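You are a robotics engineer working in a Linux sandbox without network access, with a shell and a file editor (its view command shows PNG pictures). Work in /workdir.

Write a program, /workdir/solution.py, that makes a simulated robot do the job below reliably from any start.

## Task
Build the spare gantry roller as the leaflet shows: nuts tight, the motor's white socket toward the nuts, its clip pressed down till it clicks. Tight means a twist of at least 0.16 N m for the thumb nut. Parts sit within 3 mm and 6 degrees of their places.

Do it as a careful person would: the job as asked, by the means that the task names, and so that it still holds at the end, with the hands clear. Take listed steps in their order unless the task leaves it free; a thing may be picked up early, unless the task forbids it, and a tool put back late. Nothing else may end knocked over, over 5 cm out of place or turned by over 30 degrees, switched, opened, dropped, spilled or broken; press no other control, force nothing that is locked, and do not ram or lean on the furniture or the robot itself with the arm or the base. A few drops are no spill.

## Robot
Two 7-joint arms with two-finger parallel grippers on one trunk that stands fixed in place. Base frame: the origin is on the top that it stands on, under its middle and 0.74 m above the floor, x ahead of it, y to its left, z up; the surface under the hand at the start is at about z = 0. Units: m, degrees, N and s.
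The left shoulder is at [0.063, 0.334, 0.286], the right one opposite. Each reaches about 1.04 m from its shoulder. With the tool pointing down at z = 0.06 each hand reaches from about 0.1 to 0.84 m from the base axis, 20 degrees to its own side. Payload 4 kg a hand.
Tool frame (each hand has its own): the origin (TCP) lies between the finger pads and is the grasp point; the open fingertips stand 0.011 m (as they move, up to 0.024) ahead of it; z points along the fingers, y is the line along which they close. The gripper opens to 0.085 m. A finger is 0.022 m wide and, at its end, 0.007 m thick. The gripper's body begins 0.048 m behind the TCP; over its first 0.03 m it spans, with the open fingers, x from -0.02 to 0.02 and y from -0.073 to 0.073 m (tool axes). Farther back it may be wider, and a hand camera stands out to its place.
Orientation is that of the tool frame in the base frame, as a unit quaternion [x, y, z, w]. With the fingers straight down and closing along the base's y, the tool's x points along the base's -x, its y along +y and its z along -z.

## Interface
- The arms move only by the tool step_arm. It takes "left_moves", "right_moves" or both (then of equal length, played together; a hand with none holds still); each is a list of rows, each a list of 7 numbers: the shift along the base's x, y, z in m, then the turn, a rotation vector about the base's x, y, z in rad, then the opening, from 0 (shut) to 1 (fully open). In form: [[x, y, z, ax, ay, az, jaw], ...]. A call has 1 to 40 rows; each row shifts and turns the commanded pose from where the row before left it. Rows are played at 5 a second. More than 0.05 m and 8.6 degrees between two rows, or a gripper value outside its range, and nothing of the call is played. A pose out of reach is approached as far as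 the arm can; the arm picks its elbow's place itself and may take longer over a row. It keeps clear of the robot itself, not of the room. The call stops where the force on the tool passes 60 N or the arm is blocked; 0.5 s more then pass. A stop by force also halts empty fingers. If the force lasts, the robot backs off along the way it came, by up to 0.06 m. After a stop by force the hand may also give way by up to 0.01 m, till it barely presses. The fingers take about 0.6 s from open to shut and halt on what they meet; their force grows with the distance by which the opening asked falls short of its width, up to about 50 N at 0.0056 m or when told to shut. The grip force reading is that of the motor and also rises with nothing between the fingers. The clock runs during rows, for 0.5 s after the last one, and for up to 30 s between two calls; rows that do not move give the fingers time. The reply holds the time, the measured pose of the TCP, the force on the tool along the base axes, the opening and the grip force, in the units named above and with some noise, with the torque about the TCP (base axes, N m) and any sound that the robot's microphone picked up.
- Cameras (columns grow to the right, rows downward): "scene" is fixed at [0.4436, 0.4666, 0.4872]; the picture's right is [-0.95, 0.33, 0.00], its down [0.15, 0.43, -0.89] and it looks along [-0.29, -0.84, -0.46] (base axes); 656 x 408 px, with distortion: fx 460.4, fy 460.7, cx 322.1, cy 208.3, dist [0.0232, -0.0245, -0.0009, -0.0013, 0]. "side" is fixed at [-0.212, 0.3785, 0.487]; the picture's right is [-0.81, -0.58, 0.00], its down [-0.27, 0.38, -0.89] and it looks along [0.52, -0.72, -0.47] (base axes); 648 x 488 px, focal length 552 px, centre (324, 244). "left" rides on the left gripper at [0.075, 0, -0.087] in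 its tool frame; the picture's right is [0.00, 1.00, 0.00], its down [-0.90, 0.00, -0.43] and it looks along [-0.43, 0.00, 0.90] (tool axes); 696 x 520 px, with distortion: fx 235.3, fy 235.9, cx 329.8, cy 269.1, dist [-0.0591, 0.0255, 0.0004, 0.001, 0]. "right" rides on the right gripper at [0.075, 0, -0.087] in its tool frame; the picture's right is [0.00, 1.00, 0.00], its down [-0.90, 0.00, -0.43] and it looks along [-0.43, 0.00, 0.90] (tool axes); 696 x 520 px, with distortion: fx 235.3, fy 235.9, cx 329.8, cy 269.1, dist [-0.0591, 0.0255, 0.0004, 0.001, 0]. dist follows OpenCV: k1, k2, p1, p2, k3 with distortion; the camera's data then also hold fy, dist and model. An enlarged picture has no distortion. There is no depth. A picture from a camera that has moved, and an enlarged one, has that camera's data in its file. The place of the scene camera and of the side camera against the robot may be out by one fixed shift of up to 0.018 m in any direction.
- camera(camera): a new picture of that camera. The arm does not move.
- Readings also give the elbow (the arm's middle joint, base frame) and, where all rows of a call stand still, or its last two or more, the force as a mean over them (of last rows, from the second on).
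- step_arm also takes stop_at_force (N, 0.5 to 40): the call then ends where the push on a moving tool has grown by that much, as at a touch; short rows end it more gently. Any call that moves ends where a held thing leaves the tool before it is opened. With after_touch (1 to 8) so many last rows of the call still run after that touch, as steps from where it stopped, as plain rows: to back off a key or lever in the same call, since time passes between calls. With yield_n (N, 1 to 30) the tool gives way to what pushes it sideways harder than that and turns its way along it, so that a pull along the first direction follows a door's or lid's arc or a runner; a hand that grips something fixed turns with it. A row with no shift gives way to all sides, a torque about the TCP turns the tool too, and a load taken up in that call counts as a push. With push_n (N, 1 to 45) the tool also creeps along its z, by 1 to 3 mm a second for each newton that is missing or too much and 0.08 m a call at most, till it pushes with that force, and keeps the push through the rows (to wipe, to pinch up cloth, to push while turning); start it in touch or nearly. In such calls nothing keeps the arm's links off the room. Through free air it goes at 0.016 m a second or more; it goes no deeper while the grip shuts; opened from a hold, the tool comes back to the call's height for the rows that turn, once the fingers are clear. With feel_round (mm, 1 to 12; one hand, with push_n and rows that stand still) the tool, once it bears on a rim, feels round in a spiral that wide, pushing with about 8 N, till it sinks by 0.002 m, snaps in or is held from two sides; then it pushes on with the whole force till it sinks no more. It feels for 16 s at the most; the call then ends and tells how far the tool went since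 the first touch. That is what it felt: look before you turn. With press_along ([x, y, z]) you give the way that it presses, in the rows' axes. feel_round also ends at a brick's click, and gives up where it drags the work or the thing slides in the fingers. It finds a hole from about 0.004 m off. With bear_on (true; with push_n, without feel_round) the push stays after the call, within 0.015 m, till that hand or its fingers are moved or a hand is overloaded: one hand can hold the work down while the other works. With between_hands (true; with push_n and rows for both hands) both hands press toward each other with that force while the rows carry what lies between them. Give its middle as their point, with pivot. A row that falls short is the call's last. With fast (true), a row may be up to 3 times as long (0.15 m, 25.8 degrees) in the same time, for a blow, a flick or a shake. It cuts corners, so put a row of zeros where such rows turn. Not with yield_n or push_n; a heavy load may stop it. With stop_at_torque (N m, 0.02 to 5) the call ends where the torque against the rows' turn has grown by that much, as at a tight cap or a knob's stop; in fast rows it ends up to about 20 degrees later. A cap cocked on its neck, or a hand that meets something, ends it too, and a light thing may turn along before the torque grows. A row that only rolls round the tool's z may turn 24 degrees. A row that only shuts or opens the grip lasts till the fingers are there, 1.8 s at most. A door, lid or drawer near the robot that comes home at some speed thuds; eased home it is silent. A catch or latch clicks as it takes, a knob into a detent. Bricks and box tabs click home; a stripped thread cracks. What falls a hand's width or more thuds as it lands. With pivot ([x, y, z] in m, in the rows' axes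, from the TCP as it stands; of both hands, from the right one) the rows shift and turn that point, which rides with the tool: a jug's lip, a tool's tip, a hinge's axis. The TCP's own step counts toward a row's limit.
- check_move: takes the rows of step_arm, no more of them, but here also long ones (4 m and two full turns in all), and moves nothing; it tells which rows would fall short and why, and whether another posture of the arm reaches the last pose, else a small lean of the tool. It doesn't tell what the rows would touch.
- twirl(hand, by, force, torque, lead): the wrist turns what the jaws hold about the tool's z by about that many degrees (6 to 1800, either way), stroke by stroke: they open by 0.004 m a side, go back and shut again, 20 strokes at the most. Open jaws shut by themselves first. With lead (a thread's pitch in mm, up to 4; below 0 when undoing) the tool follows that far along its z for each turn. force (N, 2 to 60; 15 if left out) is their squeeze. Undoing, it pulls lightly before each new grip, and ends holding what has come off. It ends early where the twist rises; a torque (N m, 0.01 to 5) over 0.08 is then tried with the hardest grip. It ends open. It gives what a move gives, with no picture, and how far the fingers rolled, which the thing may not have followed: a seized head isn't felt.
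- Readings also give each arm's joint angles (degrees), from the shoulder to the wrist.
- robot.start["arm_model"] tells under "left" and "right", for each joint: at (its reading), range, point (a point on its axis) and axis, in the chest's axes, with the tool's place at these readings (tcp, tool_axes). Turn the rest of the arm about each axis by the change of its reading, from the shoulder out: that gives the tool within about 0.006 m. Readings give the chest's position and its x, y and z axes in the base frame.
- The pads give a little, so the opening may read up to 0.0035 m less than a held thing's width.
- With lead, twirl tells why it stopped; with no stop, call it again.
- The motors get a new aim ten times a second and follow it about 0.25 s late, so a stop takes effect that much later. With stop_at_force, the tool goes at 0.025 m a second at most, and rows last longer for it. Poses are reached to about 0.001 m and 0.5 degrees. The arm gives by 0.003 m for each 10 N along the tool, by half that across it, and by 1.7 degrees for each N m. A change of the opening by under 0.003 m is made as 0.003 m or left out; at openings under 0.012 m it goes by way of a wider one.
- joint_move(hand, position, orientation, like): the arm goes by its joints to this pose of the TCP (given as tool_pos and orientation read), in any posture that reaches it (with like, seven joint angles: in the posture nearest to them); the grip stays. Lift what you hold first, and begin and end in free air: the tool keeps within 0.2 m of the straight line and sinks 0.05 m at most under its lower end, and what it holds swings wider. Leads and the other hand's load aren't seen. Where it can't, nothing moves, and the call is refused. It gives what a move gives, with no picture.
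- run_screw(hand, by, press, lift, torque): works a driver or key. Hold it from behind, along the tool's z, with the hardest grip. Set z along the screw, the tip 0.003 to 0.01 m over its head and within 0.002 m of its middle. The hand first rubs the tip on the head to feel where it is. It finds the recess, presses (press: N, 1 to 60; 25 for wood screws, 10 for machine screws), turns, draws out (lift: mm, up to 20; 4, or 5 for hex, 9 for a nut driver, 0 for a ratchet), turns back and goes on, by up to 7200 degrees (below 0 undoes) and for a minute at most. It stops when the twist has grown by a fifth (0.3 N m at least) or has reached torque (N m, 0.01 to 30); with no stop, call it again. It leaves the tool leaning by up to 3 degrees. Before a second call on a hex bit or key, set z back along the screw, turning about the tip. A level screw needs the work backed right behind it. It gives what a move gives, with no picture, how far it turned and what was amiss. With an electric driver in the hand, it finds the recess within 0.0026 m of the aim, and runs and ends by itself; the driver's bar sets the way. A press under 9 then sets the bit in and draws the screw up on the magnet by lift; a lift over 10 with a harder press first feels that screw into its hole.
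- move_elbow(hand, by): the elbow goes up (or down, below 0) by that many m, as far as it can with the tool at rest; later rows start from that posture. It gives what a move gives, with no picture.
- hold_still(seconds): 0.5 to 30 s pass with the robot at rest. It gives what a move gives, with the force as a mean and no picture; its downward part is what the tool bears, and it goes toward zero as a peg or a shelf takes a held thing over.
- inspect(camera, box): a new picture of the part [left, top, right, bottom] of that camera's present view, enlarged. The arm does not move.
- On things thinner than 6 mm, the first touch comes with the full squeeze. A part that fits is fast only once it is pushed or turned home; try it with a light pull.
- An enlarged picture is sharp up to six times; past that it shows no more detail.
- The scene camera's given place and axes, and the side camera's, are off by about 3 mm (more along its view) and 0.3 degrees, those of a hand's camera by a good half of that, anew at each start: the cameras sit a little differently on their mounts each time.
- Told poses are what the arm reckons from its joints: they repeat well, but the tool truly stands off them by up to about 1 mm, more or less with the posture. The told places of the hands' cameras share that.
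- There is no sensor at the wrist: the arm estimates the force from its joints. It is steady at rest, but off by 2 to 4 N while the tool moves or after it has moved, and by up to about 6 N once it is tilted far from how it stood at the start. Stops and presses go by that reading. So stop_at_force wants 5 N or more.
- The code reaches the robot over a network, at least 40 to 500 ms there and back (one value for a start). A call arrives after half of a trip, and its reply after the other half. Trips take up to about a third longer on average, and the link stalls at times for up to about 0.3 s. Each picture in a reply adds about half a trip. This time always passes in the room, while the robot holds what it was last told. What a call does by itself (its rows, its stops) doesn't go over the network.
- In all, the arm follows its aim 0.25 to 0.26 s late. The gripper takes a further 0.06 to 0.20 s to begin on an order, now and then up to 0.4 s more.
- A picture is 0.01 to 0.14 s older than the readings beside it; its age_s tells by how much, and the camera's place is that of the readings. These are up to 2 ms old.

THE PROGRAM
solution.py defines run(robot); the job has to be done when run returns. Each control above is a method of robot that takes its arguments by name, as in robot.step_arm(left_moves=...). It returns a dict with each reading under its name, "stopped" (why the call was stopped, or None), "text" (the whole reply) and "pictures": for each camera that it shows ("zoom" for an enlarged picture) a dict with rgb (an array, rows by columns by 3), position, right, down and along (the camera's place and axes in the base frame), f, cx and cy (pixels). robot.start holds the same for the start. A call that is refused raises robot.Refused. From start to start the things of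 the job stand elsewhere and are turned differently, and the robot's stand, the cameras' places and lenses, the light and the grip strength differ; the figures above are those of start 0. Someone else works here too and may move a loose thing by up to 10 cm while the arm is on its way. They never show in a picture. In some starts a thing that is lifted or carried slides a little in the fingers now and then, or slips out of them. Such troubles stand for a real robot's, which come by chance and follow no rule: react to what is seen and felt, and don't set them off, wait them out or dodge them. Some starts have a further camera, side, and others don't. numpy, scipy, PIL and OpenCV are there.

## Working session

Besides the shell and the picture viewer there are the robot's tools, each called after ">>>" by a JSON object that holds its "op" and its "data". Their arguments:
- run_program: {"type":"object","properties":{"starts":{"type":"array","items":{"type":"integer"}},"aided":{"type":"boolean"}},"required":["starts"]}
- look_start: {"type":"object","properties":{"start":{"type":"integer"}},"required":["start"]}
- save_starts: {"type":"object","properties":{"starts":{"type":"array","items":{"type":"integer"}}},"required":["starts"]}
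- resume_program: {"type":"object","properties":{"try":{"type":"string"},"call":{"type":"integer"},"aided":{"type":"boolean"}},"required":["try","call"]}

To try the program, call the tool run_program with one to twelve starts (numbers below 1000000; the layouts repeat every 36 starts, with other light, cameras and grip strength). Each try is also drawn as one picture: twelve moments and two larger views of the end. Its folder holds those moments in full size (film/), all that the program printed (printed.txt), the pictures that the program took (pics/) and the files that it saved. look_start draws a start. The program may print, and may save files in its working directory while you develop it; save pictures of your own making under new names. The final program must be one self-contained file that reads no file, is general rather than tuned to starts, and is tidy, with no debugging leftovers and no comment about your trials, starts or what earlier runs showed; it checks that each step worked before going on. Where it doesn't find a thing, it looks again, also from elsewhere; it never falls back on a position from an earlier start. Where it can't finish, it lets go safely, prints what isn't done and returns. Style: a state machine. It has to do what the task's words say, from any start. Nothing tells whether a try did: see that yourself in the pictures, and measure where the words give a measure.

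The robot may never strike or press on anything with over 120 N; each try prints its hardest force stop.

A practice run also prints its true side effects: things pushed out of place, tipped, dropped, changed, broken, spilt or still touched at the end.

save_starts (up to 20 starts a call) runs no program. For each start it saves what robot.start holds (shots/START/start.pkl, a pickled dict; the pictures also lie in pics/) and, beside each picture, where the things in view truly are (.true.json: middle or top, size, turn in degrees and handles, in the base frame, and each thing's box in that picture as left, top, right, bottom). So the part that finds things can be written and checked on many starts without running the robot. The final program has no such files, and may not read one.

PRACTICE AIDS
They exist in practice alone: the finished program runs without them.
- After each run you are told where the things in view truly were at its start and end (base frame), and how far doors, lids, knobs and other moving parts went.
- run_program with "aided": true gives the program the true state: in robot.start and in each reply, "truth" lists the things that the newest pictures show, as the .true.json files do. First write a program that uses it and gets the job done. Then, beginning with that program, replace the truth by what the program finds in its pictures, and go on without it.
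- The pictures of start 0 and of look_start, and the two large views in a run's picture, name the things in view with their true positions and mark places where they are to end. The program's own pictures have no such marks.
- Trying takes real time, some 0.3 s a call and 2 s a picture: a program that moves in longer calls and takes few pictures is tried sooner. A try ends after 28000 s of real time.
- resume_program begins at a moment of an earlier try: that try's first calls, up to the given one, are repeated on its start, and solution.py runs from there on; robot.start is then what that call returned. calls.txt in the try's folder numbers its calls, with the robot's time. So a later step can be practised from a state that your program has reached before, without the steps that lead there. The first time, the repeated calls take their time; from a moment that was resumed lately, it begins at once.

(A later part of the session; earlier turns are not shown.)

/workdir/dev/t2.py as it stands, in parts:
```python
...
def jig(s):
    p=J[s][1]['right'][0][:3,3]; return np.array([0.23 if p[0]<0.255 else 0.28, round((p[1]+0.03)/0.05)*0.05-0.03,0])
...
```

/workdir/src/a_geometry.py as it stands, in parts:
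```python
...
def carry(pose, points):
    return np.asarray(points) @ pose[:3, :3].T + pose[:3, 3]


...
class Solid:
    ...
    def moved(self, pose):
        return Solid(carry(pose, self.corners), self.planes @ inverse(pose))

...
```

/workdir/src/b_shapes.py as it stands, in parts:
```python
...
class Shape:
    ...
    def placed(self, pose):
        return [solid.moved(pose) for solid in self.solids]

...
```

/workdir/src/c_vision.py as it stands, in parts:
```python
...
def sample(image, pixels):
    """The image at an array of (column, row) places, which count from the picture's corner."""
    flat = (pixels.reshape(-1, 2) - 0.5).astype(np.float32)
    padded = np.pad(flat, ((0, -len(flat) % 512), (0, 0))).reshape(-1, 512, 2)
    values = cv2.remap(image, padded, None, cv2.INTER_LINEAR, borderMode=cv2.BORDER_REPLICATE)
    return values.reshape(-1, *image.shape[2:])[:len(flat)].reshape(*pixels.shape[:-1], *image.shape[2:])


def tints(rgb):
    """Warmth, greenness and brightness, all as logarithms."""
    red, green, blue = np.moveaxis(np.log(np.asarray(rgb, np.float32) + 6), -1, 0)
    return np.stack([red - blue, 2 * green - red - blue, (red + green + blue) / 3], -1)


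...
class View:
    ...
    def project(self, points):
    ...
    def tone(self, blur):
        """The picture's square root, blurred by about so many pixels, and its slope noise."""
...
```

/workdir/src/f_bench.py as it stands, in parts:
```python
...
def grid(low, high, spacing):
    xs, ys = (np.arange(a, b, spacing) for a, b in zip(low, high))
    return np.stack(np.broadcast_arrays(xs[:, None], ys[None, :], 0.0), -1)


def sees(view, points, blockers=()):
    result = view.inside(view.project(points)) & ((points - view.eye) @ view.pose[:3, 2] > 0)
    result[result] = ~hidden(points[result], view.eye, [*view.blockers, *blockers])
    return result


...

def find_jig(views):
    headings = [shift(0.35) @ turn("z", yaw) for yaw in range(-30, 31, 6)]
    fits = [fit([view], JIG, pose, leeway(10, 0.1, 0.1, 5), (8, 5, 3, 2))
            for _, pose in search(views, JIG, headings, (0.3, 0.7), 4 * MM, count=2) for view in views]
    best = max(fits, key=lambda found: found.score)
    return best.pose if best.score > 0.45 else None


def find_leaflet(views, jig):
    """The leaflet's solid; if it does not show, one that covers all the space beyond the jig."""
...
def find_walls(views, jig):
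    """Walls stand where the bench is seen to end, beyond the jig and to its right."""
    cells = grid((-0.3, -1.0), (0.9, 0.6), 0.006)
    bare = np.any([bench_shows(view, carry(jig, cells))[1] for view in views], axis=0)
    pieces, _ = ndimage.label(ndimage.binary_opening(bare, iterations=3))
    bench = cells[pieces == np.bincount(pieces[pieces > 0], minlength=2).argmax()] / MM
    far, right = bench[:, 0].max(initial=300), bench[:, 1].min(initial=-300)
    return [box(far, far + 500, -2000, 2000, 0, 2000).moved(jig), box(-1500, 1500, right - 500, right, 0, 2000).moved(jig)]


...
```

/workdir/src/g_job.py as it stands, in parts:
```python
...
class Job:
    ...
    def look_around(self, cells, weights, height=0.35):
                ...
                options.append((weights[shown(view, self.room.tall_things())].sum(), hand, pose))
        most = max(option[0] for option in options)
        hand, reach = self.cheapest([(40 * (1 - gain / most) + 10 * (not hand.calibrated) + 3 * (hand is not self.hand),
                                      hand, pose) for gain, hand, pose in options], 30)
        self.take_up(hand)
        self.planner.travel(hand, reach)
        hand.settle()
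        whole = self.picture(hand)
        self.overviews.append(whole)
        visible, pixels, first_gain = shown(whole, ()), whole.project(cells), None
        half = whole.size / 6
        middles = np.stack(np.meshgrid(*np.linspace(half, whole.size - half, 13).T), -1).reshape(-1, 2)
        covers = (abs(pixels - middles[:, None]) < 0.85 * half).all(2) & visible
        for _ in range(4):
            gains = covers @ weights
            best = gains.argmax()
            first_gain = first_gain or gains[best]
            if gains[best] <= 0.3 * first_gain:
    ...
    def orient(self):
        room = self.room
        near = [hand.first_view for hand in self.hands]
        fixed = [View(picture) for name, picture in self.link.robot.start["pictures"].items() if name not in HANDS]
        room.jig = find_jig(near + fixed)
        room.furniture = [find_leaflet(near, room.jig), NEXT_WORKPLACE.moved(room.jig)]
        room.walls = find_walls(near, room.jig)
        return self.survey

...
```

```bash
def xyy(T): return (T[:3,3]*1000).round(1).tolist()+[round(float(np.degrees(np.arctan2(T[1,0],T[0,0]))),1),round(float(np.degrees(np.arccos(np.clip(T[2,2],-1,1)))),1)]
_N = [0, None]
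_call = Link.call
def call(self, control, **k):
    cpu = _tm.process_time() - (_N[1] or _tm.process_time())
    try: r = _call(self, control, **k)
    except Trouble as e:
        say('REFUSED', control, e); _N[1] = _tm.process_time(); raise
    _N[0] += 1; R = self.readings
    h = k.get('hand') or k.get('camera') or ('left' if 'left_moves' in k else 'right' if 'right_moves' in k else None)
    line = '#%d t%.1f cpu%.1f %s %s' % (_N[0], R['time_s'], cpu, control, h or '')
    if control not in ('camera', 'inspect', 'hold_still'):
        rows = k.get(h + '_moves')
        line += ' ' + str({a: b for a, b in k.items() if a not in ('hand', 'position', 'orientation', 'like', h + '_moves')} or '')
        if rows: line += ' %drows d%s jaw%.1f' % (len(rows), (np.array(rows)[:, :3].sum(0) * 1000).round(1), rows[-1][6] * 85.3)
        line += ' -> %s F%s gap%.1f gf%.0f q%s' % ((np.array(R[h + '_tool_pos']) * 1000).round(1), R[h + '_force'], R[h + '_finger_gap'] * 1000, R[h + '_grasp_force'], np.round(R[h + '_joint angles']).astype(int))
        if 'like' in k: line += ' off%.0f' % abs(np.array(k['like']) - R[h + '_joint angles']).max()
    extra = [l for l in r['text'].split('\n') if l.strip() and not l.startswith(('time_s', 'left_', 'right_', 'chest'))]
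    if control not in ('camera', 'inspect'): line += ' | ' + ' / '.join(extra) if extra else ''
    if r.get('stopped'): line += ' STOP:' + str(r['stopped'])
    say(line); _N[1] = _tm.process_time()
    return r
Link.call = call
_V = {}
_pic = Hand.picture
def picture(self, window=None, blockers=()):
    v = _pic(self, window, blockers); v.number = _N[0]
    _V[v.number] = dict(hand=self.name, mount=self.mount, bench=v.bench, tool=self.pose, gap=self.gap, blockers=[b.corners for b in blockers],
                        joints=self.joints, zoom=window is not None, parts=[(p.shape.name, p.pose, p.seated) for p in _JOB[0].room.parts], jig=_JOB[0].room.jig)
    return v
Hand.picture = picture
_FITS = []
_fit = fit
def fit(views, shape, guess, slack, reaches, blockers=()):
    f = _fit(views, shape, guess, slack, reaches, blockers)
    _FITS.append(([getattr(v, 'number', 0) for v in views], shape.name, guess, f.pose, f.support, f.colour, f.seen))
    return f
_JOB = []
_init = Job.__init__
def init(self, robot):
    _JOB.append(self); _init(self, robot)
Job.__init__ = init
def _wrap(name):
    f = getattr(Job, name)
    def g(self, *a, **k):
        say('==', name)
        try: return f(self, *a, **k)
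        except Trouble as e:
            say('TROUBLE in', name, ':', e); raise
        finally:
            if name == 'calibrate': say('mount', step_between(np.eye(4), a[0].mount) * [1000,1000,1000,57.3,57.3,57.3], 'jig', xyy(self.room.jig))
            if name in ('survey', 'seek'):
                for p in self.room.parts: say('  part', p.shape.name, xyy(p.pose), round(p.score, 2), p.seated)
    g.__name__ = name
    setattr(Job, name, g)
for _n in list(vars(Job)):
    if callable(getattr(Job, _n)) and not _n.startswith('_') and _n not in ('picture', 'cheapest', 'missing', 'bench_cells', 'take_up', 'seated_solids', 'done'): _wrap(_n)
_run = run
def run(robot):
    try: _run(robot)
    except Exception:
        say(_tb.format_exc()); print(_tb.format_exc()[-600:])
    finally:
        j = _JOB[0]
        _pk.dump(dict(views=_V, fits=_FITS, jig=j.room.jig, furniture=[s.corners for s in j.room.furniture], walls=[s.corners for s in j.room.walls],
                      clutter=None if j.room.clutter is None else j.room.clutter.data, parts=[(p.shape.name, p.pose, p.score, p.seated) for p in j.room.parts]), open('dump.pkl', 'wb'))
E
cat > build.sh <<'E'
#!/bin/bash
cd /workdir
if [ "$1" = final ]; then cat src/[a-z]_*.py > solution.py; else cat src/[a-z]_*.py dev/hooks.py $1 > solution.py; fi
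python -m py_compile solution.py && wc -l solution.py
E
chmod +x build.sh
cat > dev/fake.py <<'E'
"""a kinematic stand-in for the robot, to check planning offline"""
from lib import *
class Fake:
    class Refused(Exception): pass
    def __init__(s,n): s.start=start(n); s.t=0; s.log=[]
    def joint_move(s,hand,position,orientation,like):
        s.log.append((hand,np.round(position,3),np.round(like)))
        return {'stopped':None,hand+'_tool_pos':position,hand+'_orientation':orientation,hand+'_joint angles':like}
    def step_arm(s,**k): return {'stopped':None}
    def hold_still(s,**k): return {'stopped':None}
E
cat > dev/t5.py <<'E'
from fake import *
from t2 import jig
for s in range(36):
    r=Fake(s); j=Job(r); t=time.time(); j.orient(); R=j.room; I=inverse(shift(*jig(s)))
    L=carry(I,R.furniture[0].corners[:2]); h=j.hands[0]
    print(s,(R.jig[:3,3]-jig(s)).round(3)[:2],L[:,:2].round(3).ravel(),carry(I,R.walls[0].corners)[:,0].min().round(3),carry(I,R.walls[1].corners)[:,1].max().round(3),[h.first_view.bench.round(2) for h in j.hands],(step_between(h.pose,h.arm.tool_pose(h.joints))*1000).round(1)[:3],round(time.time()-t,1))
E
python dev/t5.py | sed 's/array//g; s/, dtype=float32//g'
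```

```text
0 [ 0.004 -0.003] [ 0.2    0.146  0.237 -0.273] 0.463 -0.598 [([0.62, 0.09, 4.51]), ([0.64, 0.11, 4.43])] [ 0.2 -0.2  0.1] 0.6
1 [-0.002  0.005] [ 0.189  0.107  0.241 -0.31 ] 0.465 -0.598 [([0.62, 0.11, 4.8 ]), ([0.65, 0.11, 4.68])] [-0.3 -0.1  0.1] 0.6
2 [0.003 0.001] [ 0.21   0.22   0.179 -0.199] 0.46 -0.594 [([0.61, 0.08, 4.7 ]), ([0.59, 0.1 , 4.66])] [ 0.3 -0.1  0.1] 0.6
3 [-0.01  -0.008] [ 0.232  0.182  0.21  -0.237] 0.452 -0.589 [([0.66, 0.15, 4.43]), ([0.69, 0.11, 4.6 ])] [-0.3  0.4  0.3] 0.7
4 [0.001 0.002] [ 0.177  0.086  0.168 -0.334] 0.453 -0.593 [([0.77, 0.1 , 4.52]), ([0.78, 0.11, 4.43])] [0.1 0.2 0.2] 0.7
5 [ 0.004 -0.001] [ 0.205  0.131  0.235 -0.288] 0.463 -0.597 [([0.67, 0.12, 4.72]), ([0.65, 0.12, 4.68])] [-0.4  0.1 -0.4] 0.7
6 [0.003 0.003] [ 0.192  0.192  0.235 -0.225] 0.461 -0.593 [([0.66, 0.07, 4.92]), ([0.65, 0.09, 4.68])] [ 0.  -0.7 -0.3] 0.6
7 [ 0.004 -0.005] [ 0.206  0.302  0.185 -0.117] 0.453 -0.587 [([0.63, 0.08, 4.63]), ([0.68, 0.1 , 4.41])] [-0.1 -0.3  0.3] 0.6
8 [-0.001  0.   ] [ 0.175  0.135  0.176 -0.285] 0.455 -0.296 [([0.61, 0.1 , 4.77]), ([0.65, 0.09, 4.83])] [-0.3  0.2 -0.7] 0.6
9 [ 0.005 -0.   ] [ 0.19   0.128  0.171 -0.292] 0.453 -0.586 [([0.65, 0.15, 4.49]), ([0.68, 0.13, 4.46])] [0.3 0.6 0. ] 0.7
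10 [0.009 0.001] [ 0.219  0.241  0.198 -0.179] 0.46 -0.594 [([0.6 , 0.07, 4.45]), ([0.63, 0.07, 4.45])] [-0.3  0.2  0.4] 0.6
11 [0.004 0.   ] [ 0.192  0.279  0.162 -0.14 ] 0.462 -0.6 [([0.57, 0.12, 4.75]), ([0.64, 0.12, 4.65])] [ 0.2 -0.4 -0.1] 0.6
12 [ 0.001 -0.001] [ 0.186  0.155  0.213 -0.264] 0.46 -0.596 [([0.55, 0.15, 4.79]), ([0.37, 0.22, 4.5 ])] [0.3 0.3 0. ] 0.7
13 [0.002 0.003] [ 0.237  0.243  0.202 -0.175] 0.46 -0.591 [([0.72, 0.08, 4.62]), ([0.71, 0.07, 4.55])] [-0.2  0.2  0.3] 0.7
14 [0.007 0.003] [ 0.19   0.173  0.186 -0.247] 0.451 -0.591 [([0.79, 0.07, 4.54]), ([0.74, 0.13, 4.42])] [ 0.1  0.3 -0.2] 0.7
15 [-0.001 -0.002] [ 0.169  0.195  0.166 -0.225] 0.461 -0.599 [([0.5 , 0.07, 4.75]), ([0.56, 0.08, 4.56])] [ 0.1 -0.2  0.3] 0.7
16 [0.002 0.001] [ 0.226  0.289  0.204 -0.13 ] 0.461 -0.6 [([0.66, 0.14, 4.55]), ([0.77, 0.16, 4.54])] [-0.  -0.4 -0.3] 0.7
17 [0.001 0.001] [ 0.158  0.275  0.225 -0.14 ] 0.457 -0.593 [([0.64, 0.11, 4.8 ]), ([0.64, 0.11, 4.69])] [ 0.3 -0.4  0.2] 0.7
18 [0.008 0.009] [ 0.262  0.248  0.173 -0.163] 0.459 -0.598 [([0.57, 0.11, 4.54]), ([0.63, 0.12, 4.54])] [-0.1  0.3  0.1] 0.7
19 [-0.002 -0.011] [ 0.2    0.187  0.18  -0.233] 0.45 -0.587 [([0.7 , 0.1 , 4.55]), ([0.66, 0.08, 4.6 ])] [-0.4 -0.5 -0.2] 0.7
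20 [-0.006  0.002] [ 0.171  0.173  0.236 -0.242] 0.467 -0.602 [([0.57, 0.08, 4.46]), ([0.64, 0.09, 4.27])] [-0.2 -0.2 -0.3] 0.7
21 [ 0.001 -0.001] [ 0.253  0.245  0.177 -0.168] 0.462 -0.598 [([0.6 , 0.13, 4.54]), ([0.74, 0.11, 4.32])] [-0.4  0.5 -0.2] 0.7
22 [0.    0.001] [ 0.189  0.212  0.191 -0.208] 0.459 -0.59 [([0.66, 0.09, 4.83]), ([0.63, 0.08, 4.5 ])] [-0.2  0.2 -0.3] 0.7
23 [0.005 0.   ] [ 0.194  0.244  0.163 -0.175] 0.457 -0.601 [([0.52, 0.16, 4.8 ]), ([0.67, 0.12, 4.87])] [-0.4  0.3 -0.6] 0.7
24 [0.002 0.001] [ 0.184  0.203  0.182 -0.217] 0.461 -0.601 [([0.56, 0.08, 4.65]), ([0.41, 0.12, 4.46])] [-0.3 -0.2  0.2] 0.7
25 [0.    0.001] [ 0.21   0.103  0.201 -0.317] 0.467 -0.602 [([0.7 , 0.13, 4.58]), ([0.69, 0.15, 4.45])] [-0.  -0.4  0.6] 0.7
26 [-0.007  0.007] [ 0.184  0.257  0.171 -0.163] 0.463 -0.595 [([0.59, 0.04, 4.52]), ([0.57, 0.07, 4.49])] [-0.7 -0.3 -0.1] 0.7
27 [0.004 0.004] [ 0.187  0.246  0.229 -0.171] 0.465 -0.589 [([0.68, 0.07, 4.56]), ([0.7 , 0.09, 4.64])] [ 0.3 -0.5  0.6] 0.7
28 [0.002 0.001] [ 0.221  0.267  0.225 -0.153] 0.463 -0.597 [([0.77, 0.15, 4.73]), ([0.73, 0.14, 4.78])] [-0.1  0.6 -0.1] 0.7
29 [-0.002 -0.007] [ 0.24   0.191  0.197 -0.227] 0.454 -0.59 [([0.63, 0.1 , 4.64]), ([0.64, 0.09, 4.61])] [ 0.  -0.2  0.5] 0.7
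30 [-0.003  0.002] [ 0.246  0.332  0.165 -0.08 ] 0.46 -0.598 [([0.67, 0.13, 4.66]), ([0.71, 0.14, 4.57])] [0.4 0.1 0.2] 0.7
31 [-0.001  0.   ] [ 0.167  0.183  0.21  -0.235] 0.454 -0.599 [([0.68, 0.11, 4.84]), ([0.68, 0.11, 4.6 ])] [0.5 0.1 0.3] 0.7
32 [-0.001 -0.001] [ 0.178  0.203  0.205 -0.216] 0.458 -0.603 [([0.64, 0.13, 4.56]), ([0.5 , 0.13, 4.47])] [-0.3  0.   0.2] 0.7
33 [0.003 0.002] [ 0.201  0.306  0.183 -0.114] 0.456 -0.59 [([0.65, 0.14, 4.72]), ([0.63, 0.13, 4.62])] [-0. -0.  0.] 0.7
34 [-0.002  0.003] [ 0.174  0.208  0.257 -0.204] 0.46 -0.597 [([0.64, 0.12, 4.57]), ([0.65, 0.08, 4.61])] [-0.5 -0.2 -0.3] 0.7
35 [ 0.001 -0.001] [ 0.221  0.191  0.237 -0.229] 0.463 -0.599 [([0.64, 0.09, 4.61]), ([0.66, 0.08, 4.79])] [ 0.  -0.   0.4] 0.7
```

```bash
cd /workdir && python - <<'E'
import re
p='src/f_bench.py'; s=open(p).read()
s=s.replace('''    pieces, _ = ndimage.label(ndimage.binary_opening(bare, iterations=3))
    bench = cells[pieces == np.bincount(pieces[pieces > 0], minlength=2).argmax()] / MM
''','''    pieces, _ = ndimage.label(ndimage.binary_opening(bare, iterations=3))
    bench = cells[(pieces > 0) & (np.bincount(pieces.ravel())[pieces] > 250)] / MM
''')
s=s.replace('''def find_jig(views):''','''def learn_bench(view, jig):
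    """Takes the bench's tint from the stretch on either side of the jig."""
    cells = carry(jig, grid((-0.25, -0.5), (0.15, 0.5), 0.01)).reshape(-1, 3)
    cells = cells[sees(view, cells, JIG.placed(jig)[:1])]
    if len(cells) > 200:
        view.bench = np.median(tints(sample(view.tone(1)[0], view.project(cells)) ** 2), axis=0)


def find_jig(views):''')
open(p,'w').write(s)
p='src/g_job.py'; s=open(p).read()
s=s.replace('''        room.furniture = [find_leaflet(near, room.jig), NEXT_WORKPLACE.moved(room.jig)]
        room.walls = find_walls(near, room.jig)
''','''        for view in near:
            learn_bench(view, room.jig)
        room.furniture = [find_leaflet(near, room.jig), NEXT_WORKPLACE.moved(room.jig)]
        for view in near:
            view.blockers += room.furniture
        room.walls = find_walls(near, room.jig)
''')
s=s.replace('''        self.overviews.append(whole)
''','''        learn_bench(whole, self.room.jig)
        hand.first_view.bench = whole.bench
        self.overviews.append(whole)
''')
open(p,'w').write(s)
E
python dev/t5.py | sed 's/array//g; s/, dtype=float32//g' | awk '{print}' | sed -n '9p;13p;25p;33p'; ./build.sh
```

```text
8 [-0.001  0.   ] [ 0.175  0.135  0.176 -0.285] 0.461 -0.6 [([0.59, 0.09, 4.78]), ([0.62, 0.08, 4.86])] [-0.3  0.2 -0.7] 0.7
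12 [ 0.001 -0.001] [ 0.186  0.155  0.213 -0.264] 0.46 -0.596 [([0.53, 0.14, 4.81]), ([0.3 , 0.2 , 4.68])] [0.3 0.3 0. ] 0.7
24 [0.002 0.001] [ 0.184  0.203  0.182 -0.217] 0.461 -0.601 [([0.55, 0.07, 4.66]), ([0.37, 0.1 , 4.55])] [-0.3 -0.2  0.2] 0.7
32 [-0.001 -0.001] [ 0.178  0.203  0.205 -0.216] 0.458 -0.603 [([0.63, 0.12, 4.55]), ([0.47, 0.12, 4.54])] [-0.3  0.   0.2] 0.7
1481 solution.py
```

>>> {"op": "run_program", "data": {"starts": [15]}}

```text
start 15: the program ran to its end; ended at 71 s after 29 calls; force stops 0; side effects: none; picture: runs/008_start15/film.png
truly, at the start (base frame, m): spacer middle [0.278, 0.284, 0.005], turned -25.0 degrees; spacer middle [0.236, 0.187, 0.005], turned 17.0 degrees; grooved wheel middle [0.288, 0.126, 0.007], turned 128.0 degrees; spacer middle [0.34, 0.221, 0.005], turned 128.0 degrees; spacer middle [0.391, -0.124, 0.005], turned -153.0 degrees; grooved wheel middle [0.102, 0.019, 0.007], turned 11.0 degrees; spacer middle [0.409, 0.101, 0.005], turned 84.0 degrees; spacer middle [0.189, 0.064, 0.005], turned -3.0 degrees; grooved wheel middle [0.385, 0.285, 0.007], turned 160.0 degrees; belt idler middle [0.11, 0.251, 0.006], turned 77.0 degrees; belt idler middle [0.363, 0.11, 0.006], turned 1.0 degrees; motor plate middle [0.299, -0.19, 0.025], turned -178.0 degrees; stepper motor middle [0.337, -0.344, 0.038], turned 51.0 degrees; thumb nut middle [0.232, -0.313, 0.009], turned -133.0 degrees; thumb nut middle [0.453, -0.43, 0.009], turned -84.0 degrees; thumb nut middle [0.501, -0.319, 0.009], turned 21.0 degrees
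truly, at the end (base frame, m): spacer middle [0.278, 0.284, 0.005], turned -25.0 degrees; spacer middle [0.236, 0.187, 0.005], turned 17.0 degrees; grooved wheel middle [0.288, 0.126, 0.007], turned 128.0 degrees; spacer middle [0.34, 0.221, 0.005], turned 128.0 degrees; spacer middle [0.391, -0.124, 0.005], turned -153.0 degrees; grooved wheel middle [0.102, 0.019, 0.007], turned 11.0 degrees; spacer middle [0.409, 0.101, 0.005], turned 84.0 degrees; spacer middle [0.189, 0.064, 0.005], turned -3.0 degrees; grooved wheel middle [0.385, 0.285, 0.007], turned 160.0 degrees; belt idler middle [0.11, 0.251, 0.006], turned 77.0 degrees; belt idler middle [0.363, 0.11, 0.006], turned 1.0 degrees; motor plate middle [0.299, -0.19, 0.025], turned -178.0 degrees; stepper motor middle [0.337, -0.344, 0.038], turned 51.0 degrees; thumb nut middle [0.232, -0.313, 0.009], turned -133.0 degrees; thumb nut middle [0.453, -0.43, 0.009], turned -84.0 degrees; thumb nut middle [0.501, -0.319, 0.009], turned 21.0 degrees
```

```bash
cd /workdir && cat runs/008_start15/log.txt | cut -c1-220; ls runs/008_start15/pics | grep png | tr '\n' ' '; wc -l src/*.py
```

```text
== orient
== survey
== look_around
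== calibrate
#1 t3.1 cpu-0.0 step_arm right  3rows d[0. 0. 0.] jaw85.3 -> [ 434.1 -152.3  307.6] F[0.0, 0.0, 0.0] gap85.3 gf0 q[ -4  19 -40  88  13  77 142] | right joints allow a turn about the tool's z of: [340.0, -80.0]
#2 t5.6 cpu0.1 joint_move right  -> [278.7 -31.8 200. ] F[0.8, -0.4, 1.1] gap85.3 gf0 q[ 26  19 -36 109  14  56 132] off1
#3 t7.0 cpu0.0 hold_still 
#4 t7.0 cpu0.0 inspect right
#5 t11.2 cpu0.1 joint_move right  -> [279.3 -31.7 170.3] F[0.2, -0.6, 1.3] gap85.3 gf0 q[ 51  19  -3 112   1  50  85] off3
#6 t12.6 cpu0.0 hold_still 
#7 t12.6 cpu0.0 inspect right
#8 t17.4 cpu0.2 joint_move right  -> [279.  -32.1 199.9] F[-0.1, -0.3, 0.6] gap85.3 gf0 q[ 52  16  -2 110   0  55  26] off2
#9 t18.8 cpu0.0 hold_still 
#10 t18.8 cpu0.0 inspect right
mount [0.4836 1.5206 0.0146 0.0046 0.0552 0.0222] jig [280.2, -30.7, -0.0, 0.0, 0.0]
#11 t25.2 cpu0.1 joint_move right  -> [279.4 -52.1 350.1] F[1.1, -0.3, 1.3] gap85.3 gf0 q[  6  11 -55  91   9  83 118] off2
#12 t26.6 cpu0.0 hold_still 
#13 t26.6 cpu0.0 camera right
#14 t26.6 cpu0.0 inspect right
#15 t26.6 cpu2.7 inspect right
#16 t26.6 cpu3.1 inspect right
== look_around
#17 t41.5 cpu3.2 joint_move right  -> [ 280.1 -350.7  349.9] F[0.9, 0.2, 0.7] gap85.3 gf0 q[ -5 -12   0 109   0  83  95] off0
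#18 t42.9 cpu0.0 hold_still 
#19 t42.9 cpu0.0 camera right
#20 t42.9 cpu0.0 inspect right
#21 t42.9 cpu2.3 inspect right
#22 t42.9 cpu1.6 inspect right
== look_around
#23 t55.7 cpu3.4 joint_move left  -> [180.5 521.1 568.1] F[0.8, -0.2, 1.1] gap85.3 gf0 q[-32 -26   3  83  16  97 147] off4
#24 t60.0 cpu0.0 joint_move right  -> [279.8 149.3 349.3] F[1.2, -0.9, 2.3] gap85.3 gf0 q[64 31 -3 57  2 92 69] off3
#25 t61.4 cpu0.0 hold_still 
#26 t61.4 cpu0.0 camera right
#27 t61.4 cpu0.0 inspect right
#28 t61.4 cpu4.4 inspect right
#29 t61.4 cpu2.4 inspect right
  part idler [362.4, 109.0, 6.0, -0.6, 0.1] 0.64 False
  part spacer [188.8, 63.3, 5.0, 1.1, 0.0] 0.59 False
  part spacer [408.1, 100.0, 5.0, 0.1, 0.0] 0.6 False
  part spacer [390.7, -124.6, 5.0, 0.3, 0.0] 0.68 False
  part plate [297.8, -188.3, 23.9, -88.0, 0.7] 0.81 False
  part wheel [101.3, 17.8, 6.9, -0.4, 0.1] 0.83 False
  part idler [109.8, 250.2, 5.9, 2.3, 0.0] 0.69 False
  part nut [231.3, -313.9, 9.1, 2.1, 0.0] 0.54 False
  part nut [452.8, -431.5, 9.1, -0.9, 0.0] 0.5 False
  part clip [120.9, -93.2, 9.9, 83.3, 90.1] 0.63 False
  part motor [334.2, -342.7, 28.0, 141.0, 0.2] 0.59 False
  part nut [500.6, -320.0, 9.0, -1.3, 0.1] 0.48 False
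  part wheel [384.9, 284.0, 6.9, 1.0, 0.1] 0.7 False
  part wheel [288.0, 125.6, 6.9, -0.1, 0.1] 0.79 False
  part spacer [339.7, 220.1, 4.9, 0.1, 0.0] 0.62 False
  part spacer [277.1, 283.9, 4.9, 0.7, 0.0] 0.59 False
  part spacer [235.0, 186.6, 4.9, 0.8, 0.0] 0.73 False
  part idler [380.9, 426.3, 5.9, 7.7, 0.0] 0.41 False
000_left.png 000_right.png 000_scene.png 000_side.png 005_zoom.png 009_zoom.png 013_zoom.png 017_right.png 018_zoom.png 019_zoom.png 021_zoom.png 025_right.png 026_zoom.png 027_zoom.png 029_zoom.png 035_right.png 036_zoom.png 037_zoom.png 039_zoom.png   152 src/a_geometry.py
  266 src/b_shapes.py
  242 src/c_vision.py
  240 src/d_arms.py
  201 src/e_planning.py
  154 src/f_bench.py
  151 src/g_job.py
 1406 total
```

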